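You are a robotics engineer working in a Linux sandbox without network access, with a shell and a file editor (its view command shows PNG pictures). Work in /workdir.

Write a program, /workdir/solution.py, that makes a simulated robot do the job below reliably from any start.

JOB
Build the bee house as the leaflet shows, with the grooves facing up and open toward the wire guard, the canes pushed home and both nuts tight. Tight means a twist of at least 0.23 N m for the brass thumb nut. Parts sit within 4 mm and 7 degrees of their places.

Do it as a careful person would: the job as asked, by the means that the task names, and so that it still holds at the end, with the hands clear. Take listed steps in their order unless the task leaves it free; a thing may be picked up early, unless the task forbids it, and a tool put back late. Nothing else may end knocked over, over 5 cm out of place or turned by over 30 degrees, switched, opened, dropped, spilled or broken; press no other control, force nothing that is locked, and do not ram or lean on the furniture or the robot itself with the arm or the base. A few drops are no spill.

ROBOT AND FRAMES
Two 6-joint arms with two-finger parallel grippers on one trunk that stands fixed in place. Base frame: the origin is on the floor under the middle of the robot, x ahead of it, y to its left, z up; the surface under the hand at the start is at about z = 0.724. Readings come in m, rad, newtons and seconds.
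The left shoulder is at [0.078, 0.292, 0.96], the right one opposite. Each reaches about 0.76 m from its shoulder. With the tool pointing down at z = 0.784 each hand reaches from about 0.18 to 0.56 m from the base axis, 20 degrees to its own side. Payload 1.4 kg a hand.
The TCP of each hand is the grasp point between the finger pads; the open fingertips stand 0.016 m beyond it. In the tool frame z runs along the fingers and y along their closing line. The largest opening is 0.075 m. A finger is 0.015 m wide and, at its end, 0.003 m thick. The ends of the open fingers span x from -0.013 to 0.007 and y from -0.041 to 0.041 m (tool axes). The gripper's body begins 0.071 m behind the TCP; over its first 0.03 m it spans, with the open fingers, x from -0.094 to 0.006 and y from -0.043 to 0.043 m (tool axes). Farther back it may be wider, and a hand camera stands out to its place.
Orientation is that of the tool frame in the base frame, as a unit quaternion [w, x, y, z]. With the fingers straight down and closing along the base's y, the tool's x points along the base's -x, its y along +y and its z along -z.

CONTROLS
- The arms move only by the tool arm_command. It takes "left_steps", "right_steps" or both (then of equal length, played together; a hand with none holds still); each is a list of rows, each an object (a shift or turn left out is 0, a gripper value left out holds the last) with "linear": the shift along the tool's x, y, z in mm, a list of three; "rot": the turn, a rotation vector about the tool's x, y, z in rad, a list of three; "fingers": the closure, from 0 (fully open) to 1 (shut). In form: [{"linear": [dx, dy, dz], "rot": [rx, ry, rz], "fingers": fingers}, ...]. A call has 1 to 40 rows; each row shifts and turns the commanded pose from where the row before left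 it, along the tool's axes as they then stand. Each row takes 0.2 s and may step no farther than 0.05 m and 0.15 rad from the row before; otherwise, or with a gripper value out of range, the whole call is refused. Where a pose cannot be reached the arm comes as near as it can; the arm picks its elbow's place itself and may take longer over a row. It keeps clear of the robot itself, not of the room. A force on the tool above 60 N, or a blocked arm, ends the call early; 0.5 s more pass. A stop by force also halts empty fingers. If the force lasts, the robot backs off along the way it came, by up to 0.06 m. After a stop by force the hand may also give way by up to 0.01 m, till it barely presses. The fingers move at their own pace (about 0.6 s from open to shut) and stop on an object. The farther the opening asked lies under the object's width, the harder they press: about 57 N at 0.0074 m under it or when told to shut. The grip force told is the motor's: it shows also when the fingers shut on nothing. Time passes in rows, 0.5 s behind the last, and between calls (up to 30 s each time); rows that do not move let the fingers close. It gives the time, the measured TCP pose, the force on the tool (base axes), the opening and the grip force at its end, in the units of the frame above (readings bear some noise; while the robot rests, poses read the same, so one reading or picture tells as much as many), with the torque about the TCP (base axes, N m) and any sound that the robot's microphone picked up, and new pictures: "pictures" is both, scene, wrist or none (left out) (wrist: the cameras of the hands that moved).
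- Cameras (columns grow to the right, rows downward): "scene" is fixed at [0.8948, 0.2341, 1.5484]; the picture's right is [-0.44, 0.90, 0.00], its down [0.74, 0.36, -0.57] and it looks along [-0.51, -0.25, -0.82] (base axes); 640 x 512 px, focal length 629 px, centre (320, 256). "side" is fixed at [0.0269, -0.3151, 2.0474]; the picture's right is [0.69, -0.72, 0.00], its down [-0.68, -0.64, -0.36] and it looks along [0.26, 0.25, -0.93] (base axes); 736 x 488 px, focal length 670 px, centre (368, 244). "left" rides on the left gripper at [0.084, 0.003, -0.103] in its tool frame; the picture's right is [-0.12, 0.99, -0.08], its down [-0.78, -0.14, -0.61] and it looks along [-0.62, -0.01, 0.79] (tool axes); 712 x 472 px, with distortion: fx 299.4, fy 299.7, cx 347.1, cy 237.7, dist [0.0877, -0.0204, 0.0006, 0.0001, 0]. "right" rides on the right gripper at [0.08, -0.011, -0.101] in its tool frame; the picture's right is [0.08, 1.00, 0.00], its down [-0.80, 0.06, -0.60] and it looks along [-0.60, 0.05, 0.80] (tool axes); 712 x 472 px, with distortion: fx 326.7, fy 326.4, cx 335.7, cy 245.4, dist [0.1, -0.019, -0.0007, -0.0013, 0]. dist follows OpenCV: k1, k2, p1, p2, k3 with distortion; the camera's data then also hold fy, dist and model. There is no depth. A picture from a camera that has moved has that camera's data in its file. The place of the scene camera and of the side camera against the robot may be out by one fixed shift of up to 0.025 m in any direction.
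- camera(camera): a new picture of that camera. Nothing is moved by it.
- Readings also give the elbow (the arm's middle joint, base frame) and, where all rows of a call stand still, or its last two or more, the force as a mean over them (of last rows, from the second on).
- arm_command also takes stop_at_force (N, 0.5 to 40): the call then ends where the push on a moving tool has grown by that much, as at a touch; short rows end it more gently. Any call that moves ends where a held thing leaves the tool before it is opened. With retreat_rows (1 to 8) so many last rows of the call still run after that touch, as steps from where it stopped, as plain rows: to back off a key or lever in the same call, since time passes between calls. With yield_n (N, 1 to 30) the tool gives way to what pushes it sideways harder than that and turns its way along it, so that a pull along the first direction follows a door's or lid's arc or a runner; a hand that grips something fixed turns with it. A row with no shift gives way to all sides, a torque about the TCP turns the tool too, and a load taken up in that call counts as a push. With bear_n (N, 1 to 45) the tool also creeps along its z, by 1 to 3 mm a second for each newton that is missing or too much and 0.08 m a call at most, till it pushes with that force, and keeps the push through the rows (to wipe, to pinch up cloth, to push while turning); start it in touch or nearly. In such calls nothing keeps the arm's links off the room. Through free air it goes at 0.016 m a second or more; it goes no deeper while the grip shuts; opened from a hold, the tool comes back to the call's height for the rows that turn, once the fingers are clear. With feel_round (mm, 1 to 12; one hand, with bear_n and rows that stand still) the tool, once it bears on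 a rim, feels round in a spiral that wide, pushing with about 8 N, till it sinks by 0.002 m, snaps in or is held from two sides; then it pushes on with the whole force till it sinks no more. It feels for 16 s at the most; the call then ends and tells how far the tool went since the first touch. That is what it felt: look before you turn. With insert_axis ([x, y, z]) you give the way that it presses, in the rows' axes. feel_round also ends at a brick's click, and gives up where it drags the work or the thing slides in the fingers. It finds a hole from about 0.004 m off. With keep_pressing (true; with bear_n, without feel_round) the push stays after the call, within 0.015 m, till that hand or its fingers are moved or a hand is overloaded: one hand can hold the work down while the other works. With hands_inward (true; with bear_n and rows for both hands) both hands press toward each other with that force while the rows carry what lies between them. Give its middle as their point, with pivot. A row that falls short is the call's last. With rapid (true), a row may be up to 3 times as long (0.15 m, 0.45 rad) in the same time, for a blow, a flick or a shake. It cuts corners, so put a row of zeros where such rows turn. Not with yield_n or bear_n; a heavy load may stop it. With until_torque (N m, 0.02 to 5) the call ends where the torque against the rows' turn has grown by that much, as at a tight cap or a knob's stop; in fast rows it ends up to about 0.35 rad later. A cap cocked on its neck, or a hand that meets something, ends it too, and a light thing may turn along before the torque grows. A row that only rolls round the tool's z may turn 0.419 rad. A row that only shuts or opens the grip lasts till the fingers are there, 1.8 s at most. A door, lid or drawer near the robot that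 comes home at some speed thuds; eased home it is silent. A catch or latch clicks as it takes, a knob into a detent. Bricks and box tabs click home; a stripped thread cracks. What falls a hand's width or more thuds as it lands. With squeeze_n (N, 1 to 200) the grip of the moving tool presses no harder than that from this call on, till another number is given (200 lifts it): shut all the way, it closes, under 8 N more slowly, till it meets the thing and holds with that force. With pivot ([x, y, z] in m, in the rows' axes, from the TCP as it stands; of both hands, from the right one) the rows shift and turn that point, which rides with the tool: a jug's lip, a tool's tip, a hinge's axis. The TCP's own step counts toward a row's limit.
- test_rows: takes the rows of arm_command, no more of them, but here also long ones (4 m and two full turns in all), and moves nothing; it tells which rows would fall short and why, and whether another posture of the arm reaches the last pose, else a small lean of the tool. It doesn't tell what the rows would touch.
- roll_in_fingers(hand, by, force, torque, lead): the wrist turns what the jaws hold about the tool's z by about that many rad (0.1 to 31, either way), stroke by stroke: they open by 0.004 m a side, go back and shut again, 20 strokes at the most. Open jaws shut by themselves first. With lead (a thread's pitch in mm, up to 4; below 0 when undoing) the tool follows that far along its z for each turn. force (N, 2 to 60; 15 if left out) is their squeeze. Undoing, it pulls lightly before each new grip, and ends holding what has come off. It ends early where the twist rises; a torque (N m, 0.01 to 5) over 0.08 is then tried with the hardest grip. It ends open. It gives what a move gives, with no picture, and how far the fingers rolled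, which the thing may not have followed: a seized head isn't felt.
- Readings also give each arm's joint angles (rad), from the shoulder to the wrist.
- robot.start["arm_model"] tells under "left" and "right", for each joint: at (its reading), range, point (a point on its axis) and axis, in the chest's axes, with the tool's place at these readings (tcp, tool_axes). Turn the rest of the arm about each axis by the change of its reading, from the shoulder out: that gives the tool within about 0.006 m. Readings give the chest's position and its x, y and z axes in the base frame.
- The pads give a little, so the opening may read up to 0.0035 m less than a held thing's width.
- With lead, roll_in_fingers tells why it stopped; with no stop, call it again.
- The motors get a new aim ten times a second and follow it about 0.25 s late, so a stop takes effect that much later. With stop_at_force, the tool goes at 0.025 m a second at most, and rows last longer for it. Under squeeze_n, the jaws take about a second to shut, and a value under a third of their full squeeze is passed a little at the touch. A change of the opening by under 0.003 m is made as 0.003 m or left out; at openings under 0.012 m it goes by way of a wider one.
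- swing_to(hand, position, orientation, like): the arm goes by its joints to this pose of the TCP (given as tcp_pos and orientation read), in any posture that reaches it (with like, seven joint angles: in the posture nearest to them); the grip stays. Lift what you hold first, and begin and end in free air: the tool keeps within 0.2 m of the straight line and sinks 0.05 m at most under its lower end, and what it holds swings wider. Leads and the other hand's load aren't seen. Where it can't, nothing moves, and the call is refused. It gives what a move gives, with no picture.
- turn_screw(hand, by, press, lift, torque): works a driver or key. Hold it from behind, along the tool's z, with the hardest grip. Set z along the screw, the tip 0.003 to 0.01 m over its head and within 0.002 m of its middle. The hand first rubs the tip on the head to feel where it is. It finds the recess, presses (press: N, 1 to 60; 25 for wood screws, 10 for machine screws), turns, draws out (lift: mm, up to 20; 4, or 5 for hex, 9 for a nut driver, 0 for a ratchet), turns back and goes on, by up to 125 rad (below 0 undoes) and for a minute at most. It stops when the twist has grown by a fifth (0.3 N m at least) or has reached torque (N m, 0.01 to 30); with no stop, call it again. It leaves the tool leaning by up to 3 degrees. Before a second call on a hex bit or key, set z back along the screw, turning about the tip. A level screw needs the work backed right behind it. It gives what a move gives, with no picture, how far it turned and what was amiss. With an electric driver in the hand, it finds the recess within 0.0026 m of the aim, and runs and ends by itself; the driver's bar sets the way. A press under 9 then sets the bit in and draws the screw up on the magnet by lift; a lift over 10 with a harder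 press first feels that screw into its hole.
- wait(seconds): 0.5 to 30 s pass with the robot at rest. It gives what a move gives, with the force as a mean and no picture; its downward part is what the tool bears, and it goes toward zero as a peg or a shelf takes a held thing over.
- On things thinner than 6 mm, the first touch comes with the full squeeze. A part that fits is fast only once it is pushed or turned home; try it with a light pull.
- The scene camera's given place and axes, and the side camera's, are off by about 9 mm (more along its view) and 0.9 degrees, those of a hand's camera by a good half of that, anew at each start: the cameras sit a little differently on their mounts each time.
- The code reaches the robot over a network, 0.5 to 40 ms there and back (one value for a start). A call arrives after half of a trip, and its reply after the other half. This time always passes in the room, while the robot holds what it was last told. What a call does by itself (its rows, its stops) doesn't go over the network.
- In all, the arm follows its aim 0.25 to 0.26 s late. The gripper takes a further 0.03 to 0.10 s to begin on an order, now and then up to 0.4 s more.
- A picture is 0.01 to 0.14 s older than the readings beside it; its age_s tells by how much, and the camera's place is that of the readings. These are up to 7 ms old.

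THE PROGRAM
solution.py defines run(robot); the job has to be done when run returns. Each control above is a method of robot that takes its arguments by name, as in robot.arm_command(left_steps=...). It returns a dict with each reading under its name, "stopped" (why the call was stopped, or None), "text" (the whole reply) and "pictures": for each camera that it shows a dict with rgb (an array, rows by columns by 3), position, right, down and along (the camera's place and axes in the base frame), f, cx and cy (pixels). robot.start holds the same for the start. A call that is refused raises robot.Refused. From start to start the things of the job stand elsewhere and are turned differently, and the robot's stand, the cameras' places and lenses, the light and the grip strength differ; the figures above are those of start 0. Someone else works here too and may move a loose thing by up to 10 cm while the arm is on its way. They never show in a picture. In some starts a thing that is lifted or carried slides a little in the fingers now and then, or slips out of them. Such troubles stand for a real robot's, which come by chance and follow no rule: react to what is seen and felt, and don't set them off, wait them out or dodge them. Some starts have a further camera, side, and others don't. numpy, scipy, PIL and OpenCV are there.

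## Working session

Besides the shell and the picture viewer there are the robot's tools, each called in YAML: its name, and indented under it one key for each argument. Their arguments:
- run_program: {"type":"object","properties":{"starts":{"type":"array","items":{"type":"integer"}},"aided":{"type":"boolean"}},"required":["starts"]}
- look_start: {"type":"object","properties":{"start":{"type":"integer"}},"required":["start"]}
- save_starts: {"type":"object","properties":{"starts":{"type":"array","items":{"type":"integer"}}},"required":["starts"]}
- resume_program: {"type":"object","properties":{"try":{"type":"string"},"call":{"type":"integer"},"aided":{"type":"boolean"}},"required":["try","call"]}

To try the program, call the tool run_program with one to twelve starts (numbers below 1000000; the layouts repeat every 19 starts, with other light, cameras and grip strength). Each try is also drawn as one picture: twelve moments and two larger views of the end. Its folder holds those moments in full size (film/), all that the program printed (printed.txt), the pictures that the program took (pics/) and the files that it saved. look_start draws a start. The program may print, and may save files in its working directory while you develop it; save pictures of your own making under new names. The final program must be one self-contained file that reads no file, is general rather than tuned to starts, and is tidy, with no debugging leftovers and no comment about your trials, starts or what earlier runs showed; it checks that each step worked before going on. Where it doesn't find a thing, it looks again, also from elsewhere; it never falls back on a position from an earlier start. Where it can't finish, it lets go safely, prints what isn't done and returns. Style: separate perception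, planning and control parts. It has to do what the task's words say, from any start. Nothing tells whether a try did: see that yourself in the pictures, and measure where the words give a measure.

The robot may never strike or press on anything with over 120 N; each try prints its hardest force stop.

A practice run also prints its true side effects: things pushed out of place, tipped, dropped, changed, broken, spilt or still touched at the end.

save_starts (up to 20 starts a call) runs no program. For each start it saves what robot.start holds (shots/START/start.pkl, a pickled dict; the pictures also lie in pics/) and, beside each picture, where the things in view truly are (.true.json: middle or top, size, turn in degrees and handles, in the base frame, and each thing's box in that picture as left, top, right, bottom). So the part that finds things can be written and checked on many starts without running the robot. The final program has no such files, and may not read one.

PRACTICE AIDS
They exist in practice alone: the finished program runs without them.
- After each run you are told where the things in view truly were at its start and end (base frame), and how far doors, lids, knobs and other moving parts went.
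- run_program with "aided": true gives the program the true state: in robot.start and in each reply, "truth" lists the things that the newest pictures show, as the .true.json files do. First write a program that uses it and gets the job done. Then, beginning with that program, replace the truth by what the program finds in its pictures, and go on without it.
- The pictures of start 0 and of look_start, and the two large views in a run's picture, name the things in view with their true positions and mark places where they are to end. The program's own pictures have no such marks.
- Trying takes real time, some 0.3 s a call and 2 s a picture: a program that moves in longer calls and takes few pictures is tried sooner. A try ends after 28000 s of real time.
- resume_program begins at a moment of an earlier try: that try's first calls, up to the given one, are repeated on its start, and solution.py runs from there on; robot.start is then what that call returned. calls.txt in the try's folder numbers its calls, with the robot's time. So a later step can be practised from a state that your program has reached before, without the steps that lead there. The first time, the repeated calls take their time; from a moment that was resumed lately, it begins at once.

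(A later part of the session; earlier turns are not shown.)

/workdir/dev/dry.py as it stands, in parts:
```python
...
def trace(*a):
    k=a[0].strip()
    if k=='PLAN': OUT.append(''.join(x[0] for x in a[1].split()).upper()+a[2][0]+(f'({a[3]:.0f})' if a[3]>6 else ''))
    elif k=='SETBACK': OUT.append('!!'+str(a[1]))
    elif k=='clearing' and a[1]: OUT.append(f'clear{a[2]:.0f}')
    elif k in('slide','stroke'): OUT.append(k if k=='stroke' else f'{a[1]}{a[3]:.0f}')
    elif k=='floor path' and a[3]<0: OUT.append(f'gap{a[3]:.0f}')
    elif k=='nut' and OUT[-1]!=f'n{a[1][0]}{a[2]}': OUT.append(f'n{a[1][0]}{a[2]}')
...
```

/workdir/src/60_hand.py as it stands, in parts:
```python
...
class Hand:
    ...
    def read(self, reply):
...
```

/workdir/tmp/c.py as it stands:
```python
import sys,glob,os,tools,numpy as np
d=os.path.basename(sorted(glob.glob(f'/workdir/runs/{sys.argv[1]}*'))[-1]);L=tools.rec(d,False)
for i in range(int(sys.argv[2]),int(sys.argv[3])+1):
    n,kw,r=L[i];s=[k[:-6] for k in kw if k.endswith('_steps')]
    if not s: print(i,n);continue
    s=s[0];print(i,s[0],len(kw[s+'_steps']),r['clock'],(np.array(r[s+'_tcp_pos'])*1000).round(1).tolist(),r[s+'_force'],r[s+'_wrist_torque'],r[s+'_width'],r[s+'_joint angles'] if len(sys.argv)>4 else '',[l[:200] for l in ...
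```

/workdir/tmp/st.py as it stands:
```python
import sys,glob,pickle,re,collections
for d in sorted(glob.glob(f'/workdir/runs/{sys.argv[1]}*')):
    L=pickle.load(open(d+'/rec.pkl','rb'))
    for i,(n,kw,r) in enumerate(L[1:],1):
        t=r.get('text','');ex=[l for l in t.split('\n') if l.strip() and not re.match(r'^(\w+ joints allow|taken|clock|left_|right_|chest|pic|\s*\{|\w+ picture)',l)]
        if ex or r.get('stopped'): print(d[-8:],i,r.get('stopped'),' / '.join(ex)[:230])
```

run_program:
  starts: [96,97,107,109]

```text
start 96: the program ran to its end; ended at 1404 s after 536 calls; force stops 0; side effects: none; picture: runs/056_start96/film.png
truly, at the start (base frame, m): bee house floor middle [0.513, -0.057, 0.777], turned -103.0 degrees; pale nest tray middle [0.431, 0.32, 0.722], turned -122.0 degrees; pale nest tray middle [0.394, 0.234, 0.722], turned 86.0 degrees; pale nest tray middle [0.297, -0.239, 0.722], turned 82.0 degrees; dark nest tray middle [0.291, -0.161, 0.722], turned 73.0 degrees; dark nest tray middle [0.265, -0.349, 0.722], turned 132.0 degrees; dark nest tray middle [0.367, 0.158, 0.722], turned 89.0 degrees; cane block middle [0.329, 0.079, 0.726], turned -79.0 degrees; cane block middle [0.337, -0.04, 0.726], turned -131.0 degrees; bamboo cane middle [0.634, 0.36, 0.726], turned -104.0 degrees; bamboo cane middle [0.629, 0.33, 0.726], turned -104.0 degrees; bamboo cane middle [0.618, 0.298, 0.726], turned -104.0 degrees; bamboo cane middle [0.611, 0.267, 0.726], turned -104.0 degrees; short wall middle [0.498, -0.172, 0.765], turned -14.0 degrees; long wall middle [0.491, -0.199, 0.765], turned -14.0 degrees; short wall middle [0.484, -0.226, 0.765], turned -14.0 degrees
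truly, at the end (base frame, m): bee house floor middle [0.386, -0.035, 0.777], turned -92.0 degrees; pale nest tray middle [0.39, -0.002, 0.748], turned -92.0 degrees; pale nest tray middle [0.391, -0.001, 0.764], turned -92.0 degrees; pale nest tray middle [0.391, -0.002, 0.78], turned -92.0 degrees; dark nest tray middle [0.388, -0.07, 0.764], turned -92.0 degrees; dark nest tray middle [0.388, -0.07, 0.78], turned -92.0 degrees; dark nest tray middle [0.388, -0.071, 0.748], turned -92.0 degrees; cane block middle [0.391, -0.002, 0.8], turned -92.0 degrees; cane block middle [0.388, -0.07, 0.8], turned -91.0 degrees; bamboo cane middle [0.384, -0.014, 0.799], turned -92.0 degrees; bamboo cane middle [0.38, -0.082, 0.799], turned -91.0 degrees; bamboo cane middle [0.381, -0.057, 0.799], turned -90.0 degrees; bamboo cane middle [0.385, 0.011, 0.799], turned -91.0 degrees; short wall middle [0.388, -0.104, 0.771], turned -1.0 degrees; long wall middle [0.448, -0.037, 0.771], turned 88.0 degrees; short wall middle [0.39, -0.035, 0.771], turned -2.0 degrees
The bee house is built and both nuts are tight.
real 2904 in calls 2729 calls 537

start 97: the program ran to its end; ended at 1328 s after 495 calls; force stops 0; side effects: none; picture: runs/056_start97/film.png
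truly, at the start (base frame, m): bee house floor middle [0.516, 0.009, 0.782], turned -80.0 degrees; pale nest tray middle [0.346, -0.227, 0.727], turned 95.0 degrees; pale nest tray middle [0.349, -0.127, 0.727], turned -167.0 degrees; pale nest tray middle [0.318, 0.066, 0.727], turned 104.0 degrees; dark nest tray middle [0.336, 0.239, 0.727], turned -116.0 degrees; dark nest tray middle [0.381, -0.301, 0.727], turned 96.0 degrees; dark nest tray middle [0.311, 0.346, 0.727], turned 106.0 degrees; cane block middle [0.37, 0.149, 0.731], turned -93.0 degrees; cane block middle [0.321, -0.027, 0.731], turned -101.0 degrees; bamboo cane middle [0.49, 0.431, 0.731], turned -85.0 degrees; bamboo cane middle [0.493, 0.401, 0.731], turned -85.0 degrees; bamboo cane middle [0.496, 0.367, 0.731], turned -85.0 degrees; bamboo cane middle [0.499, 0.335, 0.731], turned -85.0 degrees; short wall middle [0.537, -0.116, 0.77], turned 5.0 degrees; long wall middle [0.539, -0.144, 0.77], turned 5.0 degrees; short wall middle [0.542, -0.172, 0.77], turned 5.0 degrees
truly, at the end (base frame, m): bee house floor middle [0.393, -0.008, 0.782], turned -94.0 degrees; pale nest tray middle [0.399, 0.026, 0.769], turned -93.0 degrees; pale nest tray middle [0.398, 0.026, 0.753], turned -93.0 degrees; pale nest tray middle [0.398, 0.026, 0.785], turned -94.0 degrees; dark nest tray middle [0.395, -0.042, 0.753], turned -94.0 degrees; dark nest tray middle [0.395, -0.042, 0.769], turned -93.0 degrees; dark nest tray middle [0.394, -0.043, 0.785], turned -93.0 degrees; cane block middle [0.398, 0.026, 0.805], turned -93.0 degrees; cane block middle [0.394, -0.043, 0.805], turned -92.0 degrees; bamboo cane middle [0.387, -0.055, 0.804], turned -92.0 degrees; bamboo cane middle [0.388,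 -0.03, 0.804], turned -93.0 degrees; bamboo cane middle [0.393, 0.039, 0.804], turned -92.0 degrees; bamboo cane middle [0.392, 0.014, 0.804], turned -93.0 degrees; short wall middle [0.392, -0.077, 0.776], turned -3.0 degrees; long wall middle [0.454, -0.012, 0.776], turned 86.0 degrees; short wall middle [0.401, 0.06, 0.776], turned -4.0 degrees
The bee house is built and both nuts are tight.
real 2680 in calls 2517 calls 496

start 107: the program ran to its end; ended at 1277 s after 492 calls; force stops 0; side effects: none; picture: runs/056_start107/film.png
truly, at the start (base frame, m): bee house floor middle [0.547, -0.027, 0.791], turned -85.0 degrees; pale nest tray middle [0.42, 0.37, 0.736], turned -102.0 degrees; pale nest tray middle [0.345, -0.316, 0.736], turned -77.0 degrees; pale nest tray middle [0.357, 0.061, 0.736], turned -114.0 degrees; dark nest tray middle [0.338, -0.145, 0.736], turned -93.0 degrees; dark nest tray middle [0.353, -0.044, 0.736], turned -6.0 degrees; dark nest tray middle [0.341, -0.214, 0.736], turned -97.0 degrees; cane block middle [0.352, 0.142, 0.74], turned 87.0 degrees; cane block middle [0.37, 0.225, 0.74], turned 86.0 degrees; bamboo cane middle [0.576, 0.41, 0.739], turned -93.0 degrees; bamboo cane middle [0.582, 0.378, 0.739], turned -94.0 degrees; bamboo cane middle [0.58, 0.346, 0.739], turned -93.0 degrees; bamboo cane middle [0.55, 0.317, 0.739], turned -94.0 degrees; short wall middle [0.541, -0.138, 0.779], turned -3.0 degrees; long wall middle [0.54, -0.166, 0.779], turned -3.0 degrees; short wall middle [0.538, -0.194, 0.779], turned -3.0 degrees
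truly, at the end (base frame, m): bee house floor middle [0.377, -0.01, 0.791], turned -88.0 degrees; pale nest tray middle [0.38, 0.024, 0.778], turned -88.0 degrees; pale nest tray middle [0.379, 0.025, 0.794], turned -89.0 degrees; pale nest tray middle [0.379, 0.025, 0.762], turned -88.0 degrees; dark nest tray middle [0.381, -0.044, 0.778], turned -89.0 degrees; dark nest tray middle [0.381, -0.043, 0.762], turned -88.0 degrees; dark nest tray middle [0.381, -0.044, 0.794], turned -87.0 degrees; cane block middle [0.381, -0.044, 0.814], turned -87.0 degrees; cane block middle [0.379, 0.025, 0.814], turned -88.0 degrees; bamboo cane middle [0.373, 0.013, 0.813], turned -88.0 degrees; bamboo cane middle [0.374, -0.057, 0.813], turned -86.0 degrees; bamboo cane middle [0.369, -0.033, 0.813], turned -87.0 degrees; bamboo cane middle [0.371, 0.037, 0.813], turned -88.0 degrees; short wall middle [0.378, 0.06, 0.785], turned 2.0 degrees; long wall middle [0.438, -0.007, 0.784], turned 92.0 degrees; short wall middle [0.383, -0.079, 0.784], turned 2.0 degrees
The bee house is built and both nuts are tight.
real 2615 in calls 2458 calls 493

start 109: the program ran to its end; ended at 1440 s after 553 calls; force stops 0; side effects: none; picture: runs/056_start109/film.png
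truly, at the start (base frame, m): bee house floor middle [0.434, -0.005, 0.777], turned -79.0 degrees; pale nest tray middle [0.303, 0.042, 0.722], turned -164.0 degrees; pale nest tray middle [0.242, 0.256, 0.722], turned -86.0 degrees; pale nest tray middle [0.286, -0.147, 0.722], turned -84.0 degrees; dark nest tray middle [0.244, 0.16, 0.722], turned -84.0 degrees; dark nest tray middle [0.263, -0.345, 0.722], turned 168.0 degrees; dark nest tray middle [0.32, -0.211, 0.722], turned 97.0 degrees; cane block middle [0.252, 0.332, 0.726], turned -80.0 degrees; cane block middle [0.296, -0.062, 0.726], turned -66.0 degrees; bamboo cane middle [0.451, 0.415, 0.726], turned -88.0 degrees; bamboo cane middle [0.452, 0.385, 0.726], turned -88.0 degrees; bamboo cane middle [0.453, 0.351, 0.726], turned -88.0 degrees; bamboo cane middle [0.446, 0.32, 0.726], turned -88.0 degrees; short wall middle [0.465, -0.134, 0.765], turned 2.0 degrees; long wall middle [0.466, -0.162, 0.765], turned 2.0 degrees; short wall middle [0.466, -0.19, 0.765], turned 2.0 degrees
truly, at the end (base frame, m): bee house floor middle [0.389, 0.002, 0.777], turned -92.0 degrees; pale nest tray middle [0.394, 0.036, 0.748], turned -92.0 degrees; pale nest tray middle [0.393, 0.036, 0.78], turned -94.0 degrees; pale nest tray middle [0.394, 0.036, 0.764], turned -92.0 degrees; dark nest tray middle [0.391, -0.033, 0.764], turned -92.0 degrees; dark nest tray middle [0.391, -0.032, 0.748], turned -92.0 degrees; dark nest tray middle [0.391, -0.033, 0.78], turned -93.0 degrees; cane block middle [0.391, -0.032, 0.8], turned -91.0 degrees; cane block middle [0.394, 0.036, 0.8], turned -93.0 degrees; bamboo cane middle [0.387, 0.025, 0.799], turned -93.0 degrees; bamboo cane middle [0.389, 0.049,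 0.799], turned -93.0 degrees; bamboo cane middle [0.386, -0.02, 0.799], turned -91.0 degrees; bamboo cane middle [0.385, -0.045, 0.799], turned -92.0 degrees; short wall middle [0.395, 0.071, 0.771], turned -2.0 degrees; long wall middle [0.45, 0.0, 0.771], turned 88.0 degrees; short wall middle [0.392, 0.002, 0.771], turned -2.0 degrees
The bee house is built and both nuts are tight.
real 3043 in calls 2865 calls 554
```

```bash
cd /workdir; ./sm 056; python3 tmp/st.py 056; cp solution.py /tmp/sol_056.py; cat src/20_shapes.py | sed -n 150,319p
```

```text
056_start107 | 8:DTr f1 f1 | 20:PTr f1 f1 | 32:DTr f1 f1 | 44:PTl f1 f1 | 57:DTr f1 f1 | 70:PTr f1 f1 | 82:CBl(8) | 91:CBr f1 f1 | 104:CBl(8) | 113:CBr f2 f1 | 130:drag | 141:Cl f1 P | 156:Cl f1 P | 170:Cl f1 P | 184:Cl 
   !!189 the grasp of the cane failed | 189:Cl(6) f1 P | 204:drag | 214:SWr f1 | 226:SWr f1 | 237:SWr f1 | 248:WGr f1 P | 262:LWr(6) f1 P | 276:Rl f2 | 296:Nl f1 | 310:Nl f1 381:N9=0.09 389:N1=0.37 437:N7=0.02 452:N1=-0.05 467:N1=0.01 479:N1=0.42 488:N1=0.38
056_start109 | 8:PTl f1 f1 | 20:DTr f1 f1 | 33:PTl(6) f1 f1 | 46:DTl(9) | 54:DTr f1 f1 | 67:PTl(9) | 76:PTl f1 f1 | 88:DTr(11) | 96:DTr f1 f1 | 110:CBr 
   !!117 the right hand was held up | 121:CBr f3 f1 | 140:CBl(9) | 148:CBr f1 f1 | 161:drag | 170:Cl f1 P | 185:Cl f3 P | 213:Cl f1 P | 227:Cl f1 P | 242:drag | 253:SWr f1 | 265:SWr f1 | 276:SWr f1 | 287:WGr f1 | 298:LWr(6) f1 P | 312:Rl f1 | 327:Nl f7 | 363:Nl f2 433:N8=0.01 448:N1=0.06 457:N1=0.36 510:N8=-0.01 525:N1=0.01 537:N1=0.36 
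   !!541 the left hand was held up 549:N1=0.38
056_start96 | 8:PTl f1 f1 | 20:DTl(9) | 29:DTr 
   !!34 the right hand was held up | 36:DTr f1 f1 | 48:PTl(9) | 56:PTr f1 f1 | 69:DTr(9) | 77:DTr f1 f1 | 89:PTr(9) | 97:PTl f1 f1 | 110:DTr(9) | 119:DTr f1 f1 | 131:CBr f1 f1 | 143:CBl f1 f1 | 156:drag | 163:Cl f1 P | 177:Cl f1 P | 192:Cl f1 P | 207:Cl f2 P | 229:drag | 237:SWr f1 | 249:SWr f1 | 260:SWr f1 | 271:WGr f1 P | 285:LWr(6) f1 P | 299:Rr(5) f2 | 318:Nl f3 | 341:Nl f1 402:N8=0.03 417:N1=0.17 423:N1=0.41 471:N7=0.08 486:N1=0.03 501:N1=0.01 511:N1=0.44 
   !!514 the left hand was held up 520:N1=0.39 532:N1=0.43
056_start97 | 8:PTl f1 f1 | 21:DTl f1 f1 | 33:PTr(9) | 42:PTl f1 f1 | 55:DTr(9) | 63:DTr f1 f1 | 76:DTl(9) | 84:DTr f1 f1 | 97:PTr(9) | 105:PTl f1 f1 | 118:CBl f1 f1 | 130:CBr f1 f1 | 143:drag | 152:Cl f1 P | 166:Cl f1 P | 181:Cl f1 P | 196:Cl f1 P | 211:drag | 219:SWr f1 | 230:SWr f1 | 241:SWr(6) f1 | 252:WGr f1 P | 266:LWr(6) f1 | 277:Rl f1 | 292:Nl f7 | 328:Nl f2 403:N9=0.02 413:N1=0.44 471:N9=0.02 481:N1=0.44 491:N1=0.42
start109 117 None right hand out of reach, approached as far as the arm can: row 14 (row 14: joint 6 at its end (1 is at the shoulder); short by 0.005 m and 0.14 rad)
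start109 541 None left hand out of reach, approached as far as the arm can: row 1 (row 1: joint 4 at its end (1 is at the shoulder); short by 0.01 m and 0.017 rad)
_start96 34 stopped in row 5 (right hand): the held thing left the tool; the commanded pose is now the measured one stopped in row 5 (right hand): the held thing left the tool; the commanded pose is now the measured one
_start96 514 None left hand out of reach, approached as far as the arm can: row 6 (row 6: joint 4 at its end (1 is at the shoulder); short by 0.004 m and 0.0 rad)
    return shape


def wall_shape(name, half_length, wired=False):
    shape = Shape(name, 90.0, symmetry=2)
    shape.box((-half_length, -3.85, 0.2), (half_length, 3.85, 89.8), foot=1.0)
    if wired:
        for side in (-1, 1):
            shape.line((-63, 4 * side, 81), (63, 4 * side, 81), side * Y)
            for x in (-64, 64):
                shape.line((x, 4 * side, 20), (x, 4 * side, 80), side * Y)
    return shape


def cane_shape():
    shape = Shape("cane", 0.0, symmetry=2, hue=(-1.0, 0.9))
    shape.bar((-49, 0, 0), (49, 0, 0), 6.0)
    for end in (-1, 1):
        shape.ring((end * 49.5, 0, 0), 5.9, end * X, hole=False, weight=0.7)
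        shape.ring((end * 50, 0, 0), 4.0, end * X)
    return shape


def roof_shape():
    shape = Shape("roof", 12.0, hue=(0.8, -0.3))
    shape.box((-81.9, -82, 0), (70.1, 82, 12))
    shape.box((-81.4, -8.6, 12), (69.4, 8.6, 26.2))
    for y in (-ROD_Y, ROD_Y):
        shape.ring((ROD_X, y, 12), 3.4, Z, weight=4.0)
    return shape


def nut_shape():
    shape = Shape("nut", 26.2, symmetry=0, hue=(0, 0.5))
    shape.bar((0, 0, 0), (0, 0, 15.8), 7.3)
    shape.bar((0, 0, 15.8), (0, 0, 26.2), 11.8)
    shape.ring((0, 0, 26.2), 11.7, Z, hole=False)
    shape.ring((0, 0, 26.2), 3.15, Z, weight=2.0)
    shape.ring((0, 0, 15.8), 11.8, -Z, hole=False, weight=0.4)
    shape.ring((0, 0, 0), 7.3, -Z, hole=False)
    shape.ring((0, 0, 0), 3.15, -Z, weight=2.0)
    shape.may_lie(180)
    return shape


def plate_shape(name, half_length, half_width, height):
    shape = Shape(name, height, symmetry=2)
    shape.box((-half_length, -half_width, 0), (half_length, half_width, height))
    return shape


RACK_SLOTS, RACK_BOTTOM, CANE_HEIGHT = (-56.0, -28.0, 0.0, 28.0, 56.0), 5.7, 12.0


def loaded_rack_shape():
    shape = plate_shape("loaded wall rack", 82, 68, 20)
    shape.level = RACK_BOTTOM + 90
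    for y, half_length in zip(RACK_SLOTS, (49.5, 72.7, 49.5, 72.7, 49.5)):
        shape.box((-half_length, y - 3.85, 20), (half_length, y + 3.85, shape.level))
    return shape


def stand_shape():
    """A leaflet stand from behind, with its frame in the left end of its foot."""
    shape = Shape("leaflet stand", 3.0)
    shape.line((-95, 84, 3), (-95, -80, 3), Z, dark=-X)
    shape.line((-95, 84, 3), (85, 84, 3), Z, dark=Y)
    shape.line((-80, 1, 3), (60, 1, 3), Z, weight=0.5)
    shape.bulk((-95, -337, 0), (95, 84, 3))
    board = corners((91, -337, 0), (97, 84, 310)) - 180 * np.outer(CORNERS[:, 2], X)
    gussets = corners((-85, -255, 0), (93, 3, 215)) + np.outer(CORNERS[:, 2] * (52 - 175 * CORNERS[:, 0]), X)
    shape.solids = np.concatenate([shape.solids, [board, gussets]])
    return shape


FLOOR, ROOF, CANE, NUT, STAND = floor_shape(), roof_shape(), cane_shape(), nut_shape(), stand_shape()
PALE_TRAY = layer_shape("pale tray", 16.0, [(8.15, 16.9, 40.1)])
DARK_TRAY = layer_shape("dark tray", 16.0, [(6.15, 10.85, 40.6), (14.15, 18.85, 40.6)])
BLOCK = layer_shape("cane block", 24.0, hue=(-1.0, 0))
SHORT_WALL, LONG_WALL = wall_shape("short wall", 49.6), wall_shape("long wall", 72.7)
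GUARD = wall_shape("wire guard", 72.7, wired=True)
WALLS = SHORT_WALL, LONG_WALL, GUARD
WALL_RACK, LOADED_RACK = plate_shape("wall rack", 82, 68, 20), loaded_rack_shape()
CANE_RACK = plate_shape("cane rack", 30, 70, 1)


def gripper_solids(width):
    """The fingers and the body of the gripper in the tool frame."""
    sections = [(16, -8, 5.5, 3.5), (-13, -31, 7, 8.5), (-43, -66, 7, 21.5), (-57, -93, 7, 26.5), (-72, -94, 7, 26.5)]
    rims = np.array([[(x, thickness * side, z) for x in (far, near) for side in (0, 1)]
                     for z, far, near, thickness in sections])
    finger = np.stack([rims[1:], rims[:-1]], 2).reshape(-1, 8, 3) + width / 2 * Y
    return np.concatenate([finger, finger * [1, -1, 1], [corners((-94, -44, -100), (7, 44, -70))]])


NO_SOLIDS = np.zeros((0, 8, 3))
WRIST_SOLIDS = np.array([corners((6, -16, -150), (85, 16, -106)), corners((-76, -30, -200), (6, 30, -100))])
CAMERA_SOLID = corners((-17, -14, -30), (17, 14, 2))
LINK_SOLIDS = {2: np.array([corners((0, -32, -5), (245, 32, 92))]),
               3: np.array([corners((-35, -46, -35), (105, 46, 40)), corners((32, -32, 35), (109, 32, 92))])}
CHEST_SOLID = corners((-100, -430, 792), (166, 430, 864))
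SHOULDER_SOLIDS = np.array([corners((5, y - 55, 864), (120, y + 55, 1000)) for y in (300, -300)])


class Part(Placed):
    """A thing in the room, with its pose as last seen."""

    def __init__(self, shape, frame):
        super().__init__(frame)
        self.shape = shape
        self.direction_proof, self.failed_grasps = 0.0, []

    @property
    def solids(self):
        return transform(self.pose, self.shape.solids)

    @property
    def edges(self):
        edges = self.shape.edges.copy()
        edges["point"] = transform(self.pose, edges["point"])
        for name in ("tangent", "face", "other", "dark"):
            edges[name] = rotate(self.pose, edges[name])
        return edges

    @property
    def planes(self):
        return self.shape.planes @ inverse(self.pose)

    @property
    def middle(self):
        return transform(self.pose, self.shape.bounds.mean(0))

    @property
    def face(self):
        """Which of its shape's resting poses the part is nearest to; 0 is upright."""
        return int(np.argmax([rest[2, :3] @ self.pose[2, :3] for rest in self.shape.rests]))

    def covers(self, points, margin=0.0):
        """Which points lie within the part's outline, seen along its z."""
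        local, (low, high) = transform(inverse(self.pose), points)[..., :2], self.shape.bounds[:, :2]
        return ((local > low - margin) & (local < high + margin)).all(-1)

    def overlaps(self, others):
        spots = transform(self.pose, np.outer([-0.6, 0, 0.6], X * self.shape.bounds[1, 0]))
        return any(other.covers(spots, 5).any() for other in others)


def solids_of(things, *left_out):
    return np.concatenate([NO_SOLIDS] + [thing.solids for thing in things if thing not in left_out])


def lying(shape, rest):
    """A shape as it looks in one of its fallen poses."""
    edges = Part(shape, rest).edges
    upper = (np.maximum(edges["face"], edges["other"])[:, 2] > 0.5) | (edges["radius"] != 0)
    turned = Shape(shape.name, np.median(edges["point"][upper & (np.abs(edges["tangent"][:, 2]) < 0.1), 2]), hue=shape.hue)
    turned.edges = edges
    return turned


def assembly(base, parts):
    """The shape of a part together with those that it carries."""
    if parts == [base]:
        return base.shape
    parts = [Part(part.shape, inverse(base.pose) @ part.pose) for part in parts]
    roofed = any(part.shape is ROOF for part in parts)
    shape = Shape(base.shape.name, WALL_TOP + ROOF.level if roofed else base.shape.level)
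    shape.edges, shape.solids = np.concatenate([part.edges for part in parts]), solids_of(parts)
    shape.boxes = base.shape.boxes
    return shape
```

```bash
cd /workdir && cat tmp/st.py; cat > tmp/slips.py <<'E'
import glob,re,sys,os
sys.path.insert(0,'dev');import tools
for d in sorted(glob.glob('runs/0[4-9]*')):
    if not os.path.exists(d+'/trace.txt'): continue
    T=open(d+'/trace.txt').read().split('\n')
    if not T[0].startswith('8 detect'): continue
    try: L=tools.rec(os.path.basename(d),False)
    except Exception as e: continue
    lifts=[];name=''
    for l in T:
        m=re.match(r'(\d+) PLAN ([a-z ]+?) (left|right)',l)
        if m: name=m[2]
        if ' stroke ' in l: name='floor'
        m=re.match(r'(\d+) +width',l)
        if m: lifts.append((int(m[1]),name))
    ev=[(i,sum(n<=i for n,_ in lifts),[x for n,x in lifts if n<=i][-1]) for i,(a,k,r) in enumerate(L) if 'left the tool' in str(r.get('stopped'))]
    mv=[l for l in T if 'has been moved' in l]
    print(os.path.basename(d),len(lifts),ev,[m.replace('SETBACK the ','').replace(' has been moved','') for m in mv][:3])
E
python3 tmp/slips.py
```

```text
import sys,glob,pickle,re,collections
for d in sorted(glob.glob(f'/workdir/runs/{sys.argv[1]}*')):
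    L=pickle.load(open(d+'/rec.pkl','rb'))
    for i,(n,kw,r) in enumerate(L[1:],1):
        t=r.get('text','');ex=[l for l in t.split('\n') if l.strip() and not re.match(r'^(\w+ joints allow|taken|clock|left_|right_|chest|pic|\s*\{|\w+ picture)',l)]
        if ex or r.get('stopped'): print(d[-8:],i,r.get('stopped'),' / '.join(ex)[:230])
043_start0 2 [] []
043_start2 11 [] ['12 pale tray']
043_start3 24 [] []
043_start5 13 [] ['169 floor']
044_start11 15 [] ['134 dark tray']
044_start2 17 [] ['406 cane block']
044_start4 21 [] ['206 floor', '214 floor']
044_start5 7 [] ['67 floor']
046_start10 34 [] ['35 dark tray', '176 floor', '196 floor']
046_start13 26 [(377, 26, 'nut')] []
046_start4 2 [(25, 2, 'dark tray')] []
046_start6 25 [(138, 11, 'cane block')] []
047_start1 12 [] ['21 pale tray']
047_start12 15 [] []
047_start18 13 [(105, 11, '')] []
047_start4 13 [] ['104 pale tray']
050_start61 25 [] []
050_start62 19 [] []
050_start65 0 [] []
050_start67 28 [] []
051_start81 28 [(138, 11, 'cane block')] []
051_start84 29 [] []
051_start87 30 [(20, 1, 'dark tray')] ['16 dark tray', '86 dark tray', '101 dark tray']
051_start91 30 [(359, 27, 'nut')] []
052_start82 27 [] ['26 dark tray']
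052_start83 28 [(408, 28, 'nut')] []
052_start85 4 [] ['74 pale tray', '81 pale tray', '88 pale tray']
052_start92 9 [] []
055_start101 25 [(464, 25, 'nut'), (469, 25, 'nut'), (551, 25, 'nut')] []
055_start104 25 [] ['275 nut']
055_start106 8 [] []
055_start111 28 [] []
056_start107 25 [] []
056_start109 27 [] []
056_start96 28 [(34, 3, 'dark tray')] []
056_start97 26 [] []
```

```bash
cd /workdir && ./tr 056_start109 | awk '$1>=327 && $1<364' | grep -v -E 'trim|worth' | cut -c1-150;  ./tr 056_start97 | awk '$1>=292 && $1<329' | grep -v -E 'trim|worth' | cut -c1-150; ./tr 056_start109 | awk '$1>=110 && $1<124' | grep -v -E 'worth' | cut -c1-150
```

```text
327     look l [0.35 0.18 -0.34] r [0.30 -0.29 1.5] *flor:0.78/187 *roof:0.81/529 wack:0.94/232 wird:0.68/75 nuut:0.72/38
327    placed 0.81 [-0.54 0.30 0.05 -0.30 -0.15 -0.12]
327 PLAN nut left 0.32 [302.1 415.7 -0.03] [0.00 -0.00 0.00]
328     look l [-0.64 -1.0 -0.52] *nuut:0.83/54 nuut:0.75/61
329    at grip [0.35 -0.33 0.47]
330    width 21.60
333     look l [0.17 -0.36 -0.45] r [0.34 0.28 0.78] *nuut:0.73/84 *flor:0.83/141 roof:0.83/535 wack:0.89/68 nuut:0.76/72
333    hover [-1.5 0.59 -0.87 -0.23 0.16 -0.21] grasp [-1.2 -1.5 27.5 60.0 -0.40 -0.22]
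335     look l [0.06 -0.39 -0.35] r [0.08 0.36 0.93] *nuut:0.72/84 *flor:0.82/143 roof:0.82/529 wack:0.89/66 nuut:0.75/72
335    before [-0.58 0.39 0.18 -0.16 0.07 0.34]
337    fed 0 6.37 [-0.48 0.37 0.00] [1.3 0.60 5.1]
340     look l [-0.01 -0.30 -0.54] r [0.12 0.28 0.95] *nuut:0.73/84 *flor:0.81/147 roof:0.83/530 wack:0.89/68 nuut:0.75/72
340    before [0.19 -0.30 1.3 -0.13 0.27 0.05]
342    fed 1 6.37 [0.59 -0.42 0.00] [1.1 -1.4 3.0]
345    fed 2 6.48 [1.2 -2.1 0.00] [0.60 -1.1 2.7]
348    fed 3 6.29 [1.1 -0.29 0.00] [0.80 0.10 2.7]
351     look l [-0.06 -0.33 -0.59] r [0.02 0.32 0.95] *nuut:0.74/84 *flor:0.82/149 roof:0.84/531 wack:0.89/68 nuut:0.75/72
351    before [0.41 -0.66 0.97 -0.09 0.51 -0.39]
353    fed 4 6.21 [0.57 -0.65 0.00] [2.3 -1.0 1.8]
356    fed 5 5.95 [1.2 -1.4 0.00] [1.5 0.00 3.1]
359    fed 6 1.60 [0.68 1.4 0.00] [-0.20 -0.80 0.00]
360    release -0.50 -0.92 [0.28 0.69 0.00] [-0.90 1.9 -0.70]
363     look l [-0.29 -1.1 -0.87] r [0.46 0.54 1.0] *flor:0.82/144 *nuut:0.80/100 roof:0.83/511 wack:0.88/64 nuut:0.75/72
363    placed 0.80 [0.52 0.62 -0.46 0.01 -0.07 -0.35]
363 PLAN nut left 1.40 [231.3 375.0 -0.04] [0.00 90.0 0.00]
292     look l [-1.3 -1.4 -0.02] r [1.7 -0.06 1.1] *flor:0.81/145 *roof:0.83/544 wack:0.93/170 lend:0.90/54 wird:0.84/62
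292    placed 0.83 [0.09 0.74 0.44 0.09 -0.17 -0.10]
292 PLAN nut left 0.39 [310.0 437.3 -0.13] [0.00 90.0 0.00]
293     look l [-0.60 -1.7 0.28] *nuut:0.80/53 nuut:0.78/65
294    at grip [-0.02 0.48 -0.08]
295    width 22.00
298     look l [-0.05 -0.15 0.25] r [1.4 0.26 1.0] *nuut:0.81/85 *flor:0.84/104 roof:0.88/534 wack:0.94/168 nuut:0.82/68
298    hover [0.30 -1.3 0.03 -0.11 0.15 -0.23] grasp [-0.67 -0.42 29.5 59.9 -0.21 0.21]
300     look l [-0.33 -0.40 0.23] r [1.3 0.34 1.1] *nuut:0.84/85 *flor:0.85/102 roof:0.89/542 wack:0.94/164 nuut:0.83/69
300    before [-0.45 0.40 -0.76 -0.12 -0.18 0.08]
302    fed 0 6.54 [-0.56 -0.14 0.00] [2.5 -1.1 5.9]
305     look l [-0.41 -0.25 -0.18] r [1.3 0.34 1.1] *nuut:0.82/85 *flor:0.85/102 roof:0.88/542 wack:0.93/165 nuut:0.82/69
305    before [-0.33 0.06 -0.29 -0.12 -0.03 0.02]
307    fed 1 6.35 [1.2 -1.4 0.00] [1.7 -0.60 3.5]
310    fed 2 6.45 [1.2 -1.6 0.00] [1.9 -0.80 2.0]
313    fed 3 7.36 [2.4 -0.44 0.00] [-0.60 1.0 0.20]
316     look l [-0.56 -0.44 -0.14] r [1.3 0.36 1.1] *nuut:0.82/85 *flor:0.85/103 roof:0.89/543 wack:0.94/166 nuut:0.82/69
316    before [1.4 -0.22 1.8 -0.21 0.22 -0.28]
318    fed 4 6.28 [0.47 -1.1 0.00] [1.1 -0.80 2.2]
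321    fed 5 6.22 [1.1 -1.4 0.00] [-0.40 0.60 1.2]
324    fed 6 3.66 [1.2 1.2 0.00] [0.60 -0.40 0.50]
325    release -0.50 -0.63 [0.11 0.02 0.00] [0.60 0.20 0.40]
328     look l [-0.55 -0.36 -0.18] r [1.4 0.23 1.1] *flor:0.85/94 *nuut:0.82/106 roof:0.88/538 wack:0.93/164 nuut:0.83/69
328    placed 0.82 [0.24 0.39 -0.17 -0.01 -0.16 -0.31]
328 PLAN nut left 1.75 [379.9 394.2 0.00] [0.00 -60.0 0.00]
110     look r [-0.38 0.51 -0.31] *flor:0.90/350 *daay:0.90/314 paay:0.85/216 shll:0.80/122 roof:0.81/291
110    placed 0.90 [-0.46 0.58 -0.17 0.23 -0.11 0.38]
110 PLAN cane block right 1.29 [291.6 -68.1 22.8] [16.4 -0.00 10.0]
111     trim r [-1.1 -0.37 0.48] [-0.21 -0.18 0.03]
111     look r [-0.20 -0.94 0.23] *cack:0.94/146 flor:0.75/151 paay:0.61/135 daay:0.77/105 loll:0.68/114
112    at grip [1.8 0.26 0.37]
113    width 44.10
114     look r [-0.70 -0.48 0.43] *cack:0.94/134 loll:0.63/108 shll:0.84/100 wack:0.78/102 paay:0.46/80
115     trim r [0.63 2.2 2.3] [0.32 -0.07 -0.40]
115     look r [0.70 -0.49 0.61] *cack:0.92/134 flor:0.88/155 paay:0.79/53 daay:0.71/28 roof:0.82/94
117 SETBACK the right hand was held up
118     trim r [-0.52 0.54 2.7] [0.27 -0.32 -1.3]
118     look r [0.30 -0.52 0.62] *cack:0.91/134 flor:0.85/184 paay:0.84/79 roof:0.76/131 cack:0.51/54
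121     look r [-0.68 -0.07 -0.03] *cack:0.93/146 flor:0.86/190 paay:0.85/88 roof:0.79/118 cack:0.65/66
121 PLAN cane block right 0.34 [241.9 12.0 75.7] [-3.1 -0.00 20.0]
122     trim r [0.82 0.82 0.98] [-0.22 0.10 -0.70]
122     look r [-0.60 0.07 0.21] *cack:0.92/142 flor:0.85/190 paay:0.84/111 roof:0.73/110 cack:0.72/74
123    at grip [0.69 -0.30 0.85]
```

```bash
cd /workdir && ./tr 056_start109 | awk '$1>=526' | grep -v -E 'worth' | cut -c1-130; ./py tmp/c.py 056_start109 537 544 j | cut -c1-200; ./tr 056_start96 | awk '$1>=509 && $1<522' | grep -v -E 'worth' | cut -c1-130;  ./py tmp/c.py 056_start96 512 517 j | cut -c1-200; sed -n 95,219p src/10_geometry.py
```

```text
528     look l [-1.0 -0.23 -0.33] *flor:0.86/0 *nuut:0.82/49 roof:0.85/196 nuut:0.79/49
528   nut left 30 -0.34 [5.7 -0.00 2.1] [388.2 -7.1 -2.5]
530    turned True 1 0.02 [-2.4 0.30 13.1]
531    turned True 4 0.04 [-3.4 1.2 14.3]
532    turned True 7 0.04 [-1.6 -0.30 12.5]
533    turned True 10 0.04 [0.30 -0.50 13.7]
534    turned True 13 0.11 [-2.8 1.5 13.0]
535    turned True 16 0.29 [-1.2 -1.1 11.7]
536    turned True 17 0.11 [-0.20 -0.80 12.8]
537    turned True 20 0.36 [-3.6 0.70 10.9]
541 SETBACK the left hand was held up
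542     trim l [0.94 2.4 0.85] [-0.14 -0.34 0.13]
543     trim r [-0.35 0.82 -1.8] [0.00 -0.80 -0.08]
543     look r [-0.17 -1.2 0.78] *flor:0.76/75 roof:0.80/271 wack:0.91/102 nuut:0.80/47 nuut:0.78/49
544     look r [-0.13 -0.79 0.72] *flor:0.75/80 *nuut:0.80/54 roof:0.76/247 wack:0.91/92 nuut:0.77/50
544   nut right 30 -0.34 [-0.34 0.39 0.07] [388.5 -6.4 -3.1]
546    turned True 1 0.22 [0.10 -0.90 12.4]
547    turned True 2 0.30 [0.70 0.20 14.7]
548    turned True 3 0.35 [1.8 0.10 13.4]
549    turned True 4 0.38 [0.50 0.00 14.1]
553     trim r [2.4 -1.9 0.69] [0.24 -0.15 -0.33]
537 l 5 1405.4 [418.5, 29.4, 855.7] [-3.6, 0.7, 10.9] [0.18, -0.2, 0.36] 0.0216 [0.693, 0.949, 0.0, 0.929, 1.274, 1.536, -0.649] []
538 l 3 1406.5 [421.0, 30.5, 857.8] [-3.6, 2.0, -0.2] [0.06, -0.42, 0.08] 0.0216 [0.689, 0.977, 0.0, 0.873, 1.318, 1.541, -0.649] []
539 l 1 1407.9 [420.8, 30.5, 858.2] [-0.6, 1.4, -0.8] [-0.03, 0.0, -0.01] 0.0344 [0.689, 0.977, 0.0, 0.871, 1.319, 1.541, -0.646] []
540 l 7 1409.8 [425.8, 30.1, 900.9] [-1.5, 0.2, -0.3] [0.03, -0.03, -0.01] 0.0344 [0.684, 1.028, 0.0, 0.604, 1.532, 1.543, -0.656] []
541 l 18 1410.8 [425.8, 30.1, 900.9] [-0.7, 0.0, -0.2] [0.01, -0.01, 0.01] 0.0344 [0.684, 1.028, 0.0, 0.604, 1.532, 1.543, -0.656] ['left hand out of reach, approached as far as the arm can: row 1 (ro
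542 l 18 1415.2 [228.9, 345.9, 990.0] [0.2, 0.1, 1.0] [-0.01, -0.01, -0.01] 0.0344 [-0.215, -0.194, 0.0, 1.962, 1.386, 1.569, -0.206] []
543 r 32 1422.3 [409.7, -30.6, 895.5] [-1.2, -0.6, 0.5] [-0.02, -0.01, 0.0] 0.0403 [0.731, 0.6, 0.0, 1.372, 1.134, 1.518, -1.894] []
544 r 6 1424.2 [410.1, -29.9, 855.7] [0.1, -0.4, 0.8] [0.04, -0.02, -0.02] 0.0403 [0.735, 0.639, 0.0, 1.473, 0.993, 1.525, -1.89] []
509    turned True 10 0.09 [-1.8 1.4 13.7]
510    turned True 13 0.30 [-2.8 1.7 14.1]
511    turned True 14 0.44 [-2.6 3.7 12.8]
514 SETBACK the left hand was held up
515     trim l [-8.2 8.3 4.6] [-2.1 -1.4 0.19]
515     look l [-0.10 -0.41 0.38] *flor:0.82/0 roof:0.81/195 nuut:0.78/54 nuut:0.74/49
516     look l [0.34 0.11 0.68] *flor:0.80/0 *nuut:0.79/53 roof:0.77/193 nuut:0.77/56
516   nut left 30 -0.51 [0.26 -0.90 0.86] [387.2 -31.4 -1.1]
518    turned True 1 0.17 [-0.60 1.2 13.6]
519    turned True 2 0.34 [-0.80 0.40 14.2]
520    turned True 3 0.39 [-0.70 1.3 15.1]
512 l 3 1354.8 [409.0, -7.6, 860.8] [-3.4, 4.1, 0.3] [0.01, 0.01, 0.09] 0.0215 [0.709, 1.065, 0.0, 0.691, 1.361, 1.573, 0.152] []
513 l 1 1355.7 [408.5, -10.0, 859.9] [-1.9, 1.9, -0.2] [0.05, -0.01, -0.03] 0.0345 [0.712, 1.075, 0.0, 0.674, 1.368, 1.573, 0.152] []
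514 l 7 1357.4 [412.6, -17.0, 895.2] [-0.4, 0.8, -1.1] [-0.08, -0.14, 0.01] 0.0345 [0.717, 1.091, 0.0, 0.496, 1.484, 1.571, 0.154] ['left hand out of reach, approached as far as the arm can: row 6 (ro
515 l 24 1362.9 [410.8, 4.7, 902.6] [1.9, -1.5, 0.2] [-0.01, -0.01, -0.05] 0.0397 [0.616, 0.714, 0.0, 1.159, 1.286, 1.588, 1.957] []
516 l 7 1365.0 [418.6, -3.9, 858.1] [-0.5, 0.5, 0.8] [0.0, 0.0, 0.03] 0.0397 [0.616, 0.75, 0.0, 1.281, 1.089, 1.569, 1.963] []
517 l 1 1366.2 [418.3, -3.8, 857.8] [0.2, 0.1, 1.0] [0.02, 0.02, -0.03] 0.0217 [0.616, 0.75, 0.0, 1.281, 1.089, 1.569, 1.963] []


def wrap(degrees):
    return (degrees + 180.0) % 360.0 - 180.0


def straight(start, end, step=10.0):
    """Poses along the straight way from one pose to another, both included."""
    move = untwist(inverse(start) @ end)
    count = int(max(norm(move[:3]), 200 * norm(move[3:])) / step) + 2
    return start @ twist(np.outer(np.linspace(0, 1, count), move))


class Placed:
    """Something with a pose; while it is attached to a parent, it moves with it."""

    def __init__(self, frame):
        self.local, self.parent = frame, None

    @property
    def pose(self):
        return self.parent.pose @ self.local if self.parent else self.local

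    @pose.setter
    def pose(self, frame):
        self.local = inverse(self.parent.pose) @ frame if self.parent else frame

    def attach(self, parent):
        frame, self.parent = self.pose, parent
        self.pose = twist(untwist(frame))


class Kinematics:
    """One arm: what its joint readings mean, and where its tool truly is for them."""

    LOW = np.array([-2.583, -1.535, 0.035, -1.535, 0.035, -2.059])
    HIGH = np.array([3.019, 2.059, 3.054, 1.535, 3.106, 2.059])
    UPPER_ARM, FOREARM, WRIST, HAND = 264.0, (245.0, 60.0), 74.0, (166.3, -44.0)
    TOOL_AXES = spin(1, np.pi / 2)
    # The errors, six of each: joint offsets, joint sag per N m, twist of the shoulder, twist of the camera.
    USUAL = np.r_[0, 0.003, -0.007, 0, 0, 0, 0, 0.0007, 0.0013, 0.013, 0.023, 0, 0, 0, 0, 0, -0.013, 0, np.zeros(6)]
    SPREAD = np.r_[0.02, 0.012, 0.012, 0.05, 0.04, 0.05, 1e-6, 0.0005, 0.0005, 0.003, 0.005, 1e-6,
                   4, 4, 4, 0.007, 0.008, 1e-6, 4, 4, 4, 0.006, 0.006, 0.006]

    def __init__(self, side):
        self.sign = 1 if side == "right" else -1
        self.base = np.array([60.0, -300.0 * self.sign, 960.0])
        self.errors = self.USUAL.copy()
        self.bracket = np.eye(4)

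    def links(self, joints):
        """The frames of the six joints and of the tool."""
        q, sign = np.moveaxis(joints, -1, 0), self.sign
        steps = [shift(*self.base) @ spin(2, sign * q[0]),
                 shift(20) @ spin(1, q[1]),
                 shift(z=self.UPPER_ARM) @ spin(1, q[2] - np.pi / 2),
                 shift(self.FOREARM[0], 0, self.FOREARM[1]) @ spin(1, q[3]),
                 shift(self.WRIST) @ spin(2, sign * (np.pi / 2 - q[4])),
                 spin(0, sign * q[5]),
                 shift(self.HAND[0], 0, self.HAND[1]) @ self.TOOL_AXES]
        return list(itertools.accumulate(steps, np.matmul))

    def nominal_tool(self, joints):
        return self.links(joints)[-1]

    def nominal_joints(self, tool):
        """Joint angles for a tool pose, with the elbow up; the arm is stretched where it is too far."""
        wrist = transform(tool, [self.HAND[1], 0, -self.HAND[0]]) - self.base
        azimuth = np.arctan2(wrist[..., 1], wrist[..., 0])
        local = spin(2, -azimuth) @ tool
        sweep = np.arcsin(np.clip(local[..., 1, 2], -1, 1))
        pitch = np.arctan2(-local[..., 2, 2], local[..., 0, 2])
        reach = norm(wrist[..., :2]) - 20 - self.WRIST * np.cos(pitch)
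        height = wrist[..., 2] + self.WRIST * np.sin(pitch)
        upper, fore = self.UPPER_ARM, np.hypot(*self.FOREARM)
        bend = np.arccos(np.clip((reach ** 2 + height ** 2 - upper ** 2 - fore ** 2) / (2 * upper * fore), -1, 0.999))
        shoulder = np.arctan2(reach, height) - np.arctan2(fore * np.sin(bend), upper + fore * np.cos(bend))
        elbow = bend + np.arctan2(self.FOREARM[1], self.FOREARM[0])
        rest = spin(2, -sweep) @ spin(1, -pitch) @ local @ self.TOOL_AXES.T
        roll = np.arctan2(rest[..., 2, 1], rest[..., 1, 1])
        return np.stack([self.sign * azimuth, shoulder, elbow, pitch - shoulder - elbow + np.pi / 2,
                         np.pi / 2 - self.sign * sweep, self.sign * roll], -1)

    def gravity(self, joints):
        """The torque of the arm's weight at each joint (N m)."""
        links = self.links(joints)
        masses = [(1, 1.47, (0, 0, 132)), (2, 0.98, (122, 0, 30)), (3, 0.47, (37, 0, 0)), (5, 1.0, (50, 0, -3))]
        axes = [(2, self.sign), (1, 1), (1, 1), (1, 1), (2, -self.sign), (0, self.sign)]
        torques = []
        for joint, (axis, sign) in enumerate(axes):
            lever = sum(mass * (transform(links[link], centre) - links[joint][..., :3, 3])
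                        for link, mass, centre in masses if link >= joint)
            torques.append(sign * dot(links[joint][..., :3, axis], np.cross(lever, -0.00981 * Z)))
        return np.stack(torques, -1)

    def torques(self, joints, force):
        """The torque at each joint (N m) that makes the fingertips push with a force."""
        nudged = joints[..., None, :] + np.r_[np.zeros((1, 6)), 1e-3 * np.eye(6)]
        tips = transform(self.nominal_tool(nudged), 12 * Z)
        return (tips[..., 1:, :] - tips[..., :1, :]) @ force

    def joint_error(self, joints, errors):
        return errors[..., :6] + errors[..., 6:12] * self.gravity(joints)

    def seat(self, errors):
        return shift(*self.base) @ twist(errors[..., 12:18]) @ shift(*-self.base)

    def tool(self, joints, errors=None):
        errors = self.errors if errors is None else errors
        return self.seat(errors) @ self.nominal_tool(joints + self.joint_error(joints, errors))

    def mount(self, errors=None):
        """The camera's pose in the tool frame."""
        errors = self.errors if errors is None else errors
        return rigid(np.eye(3), errors[..., 18:21]) @ self.bracket @ twist(errors[..., 18:] * [0, 0, 0, 1, 1, 1])

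    def joints(self, tool):
        """The joint readings at which the tool truly has this pose."""
        true = self.nominal_joints(inverse(self.seat(self.errors)) @ tool)
        return true - self.joint_error(true - self.errors[:6], self.errors)

    def margin(self, joints):
        """The least distance of any joint from its limit or of the elbow from straight (rad)."""
        room = np.minimum(joints - self.LOW, self.HIGH - joints).min(-1)
        return np.minimum(room, 0.5 * (joints[..., 2] - 0.45))
```

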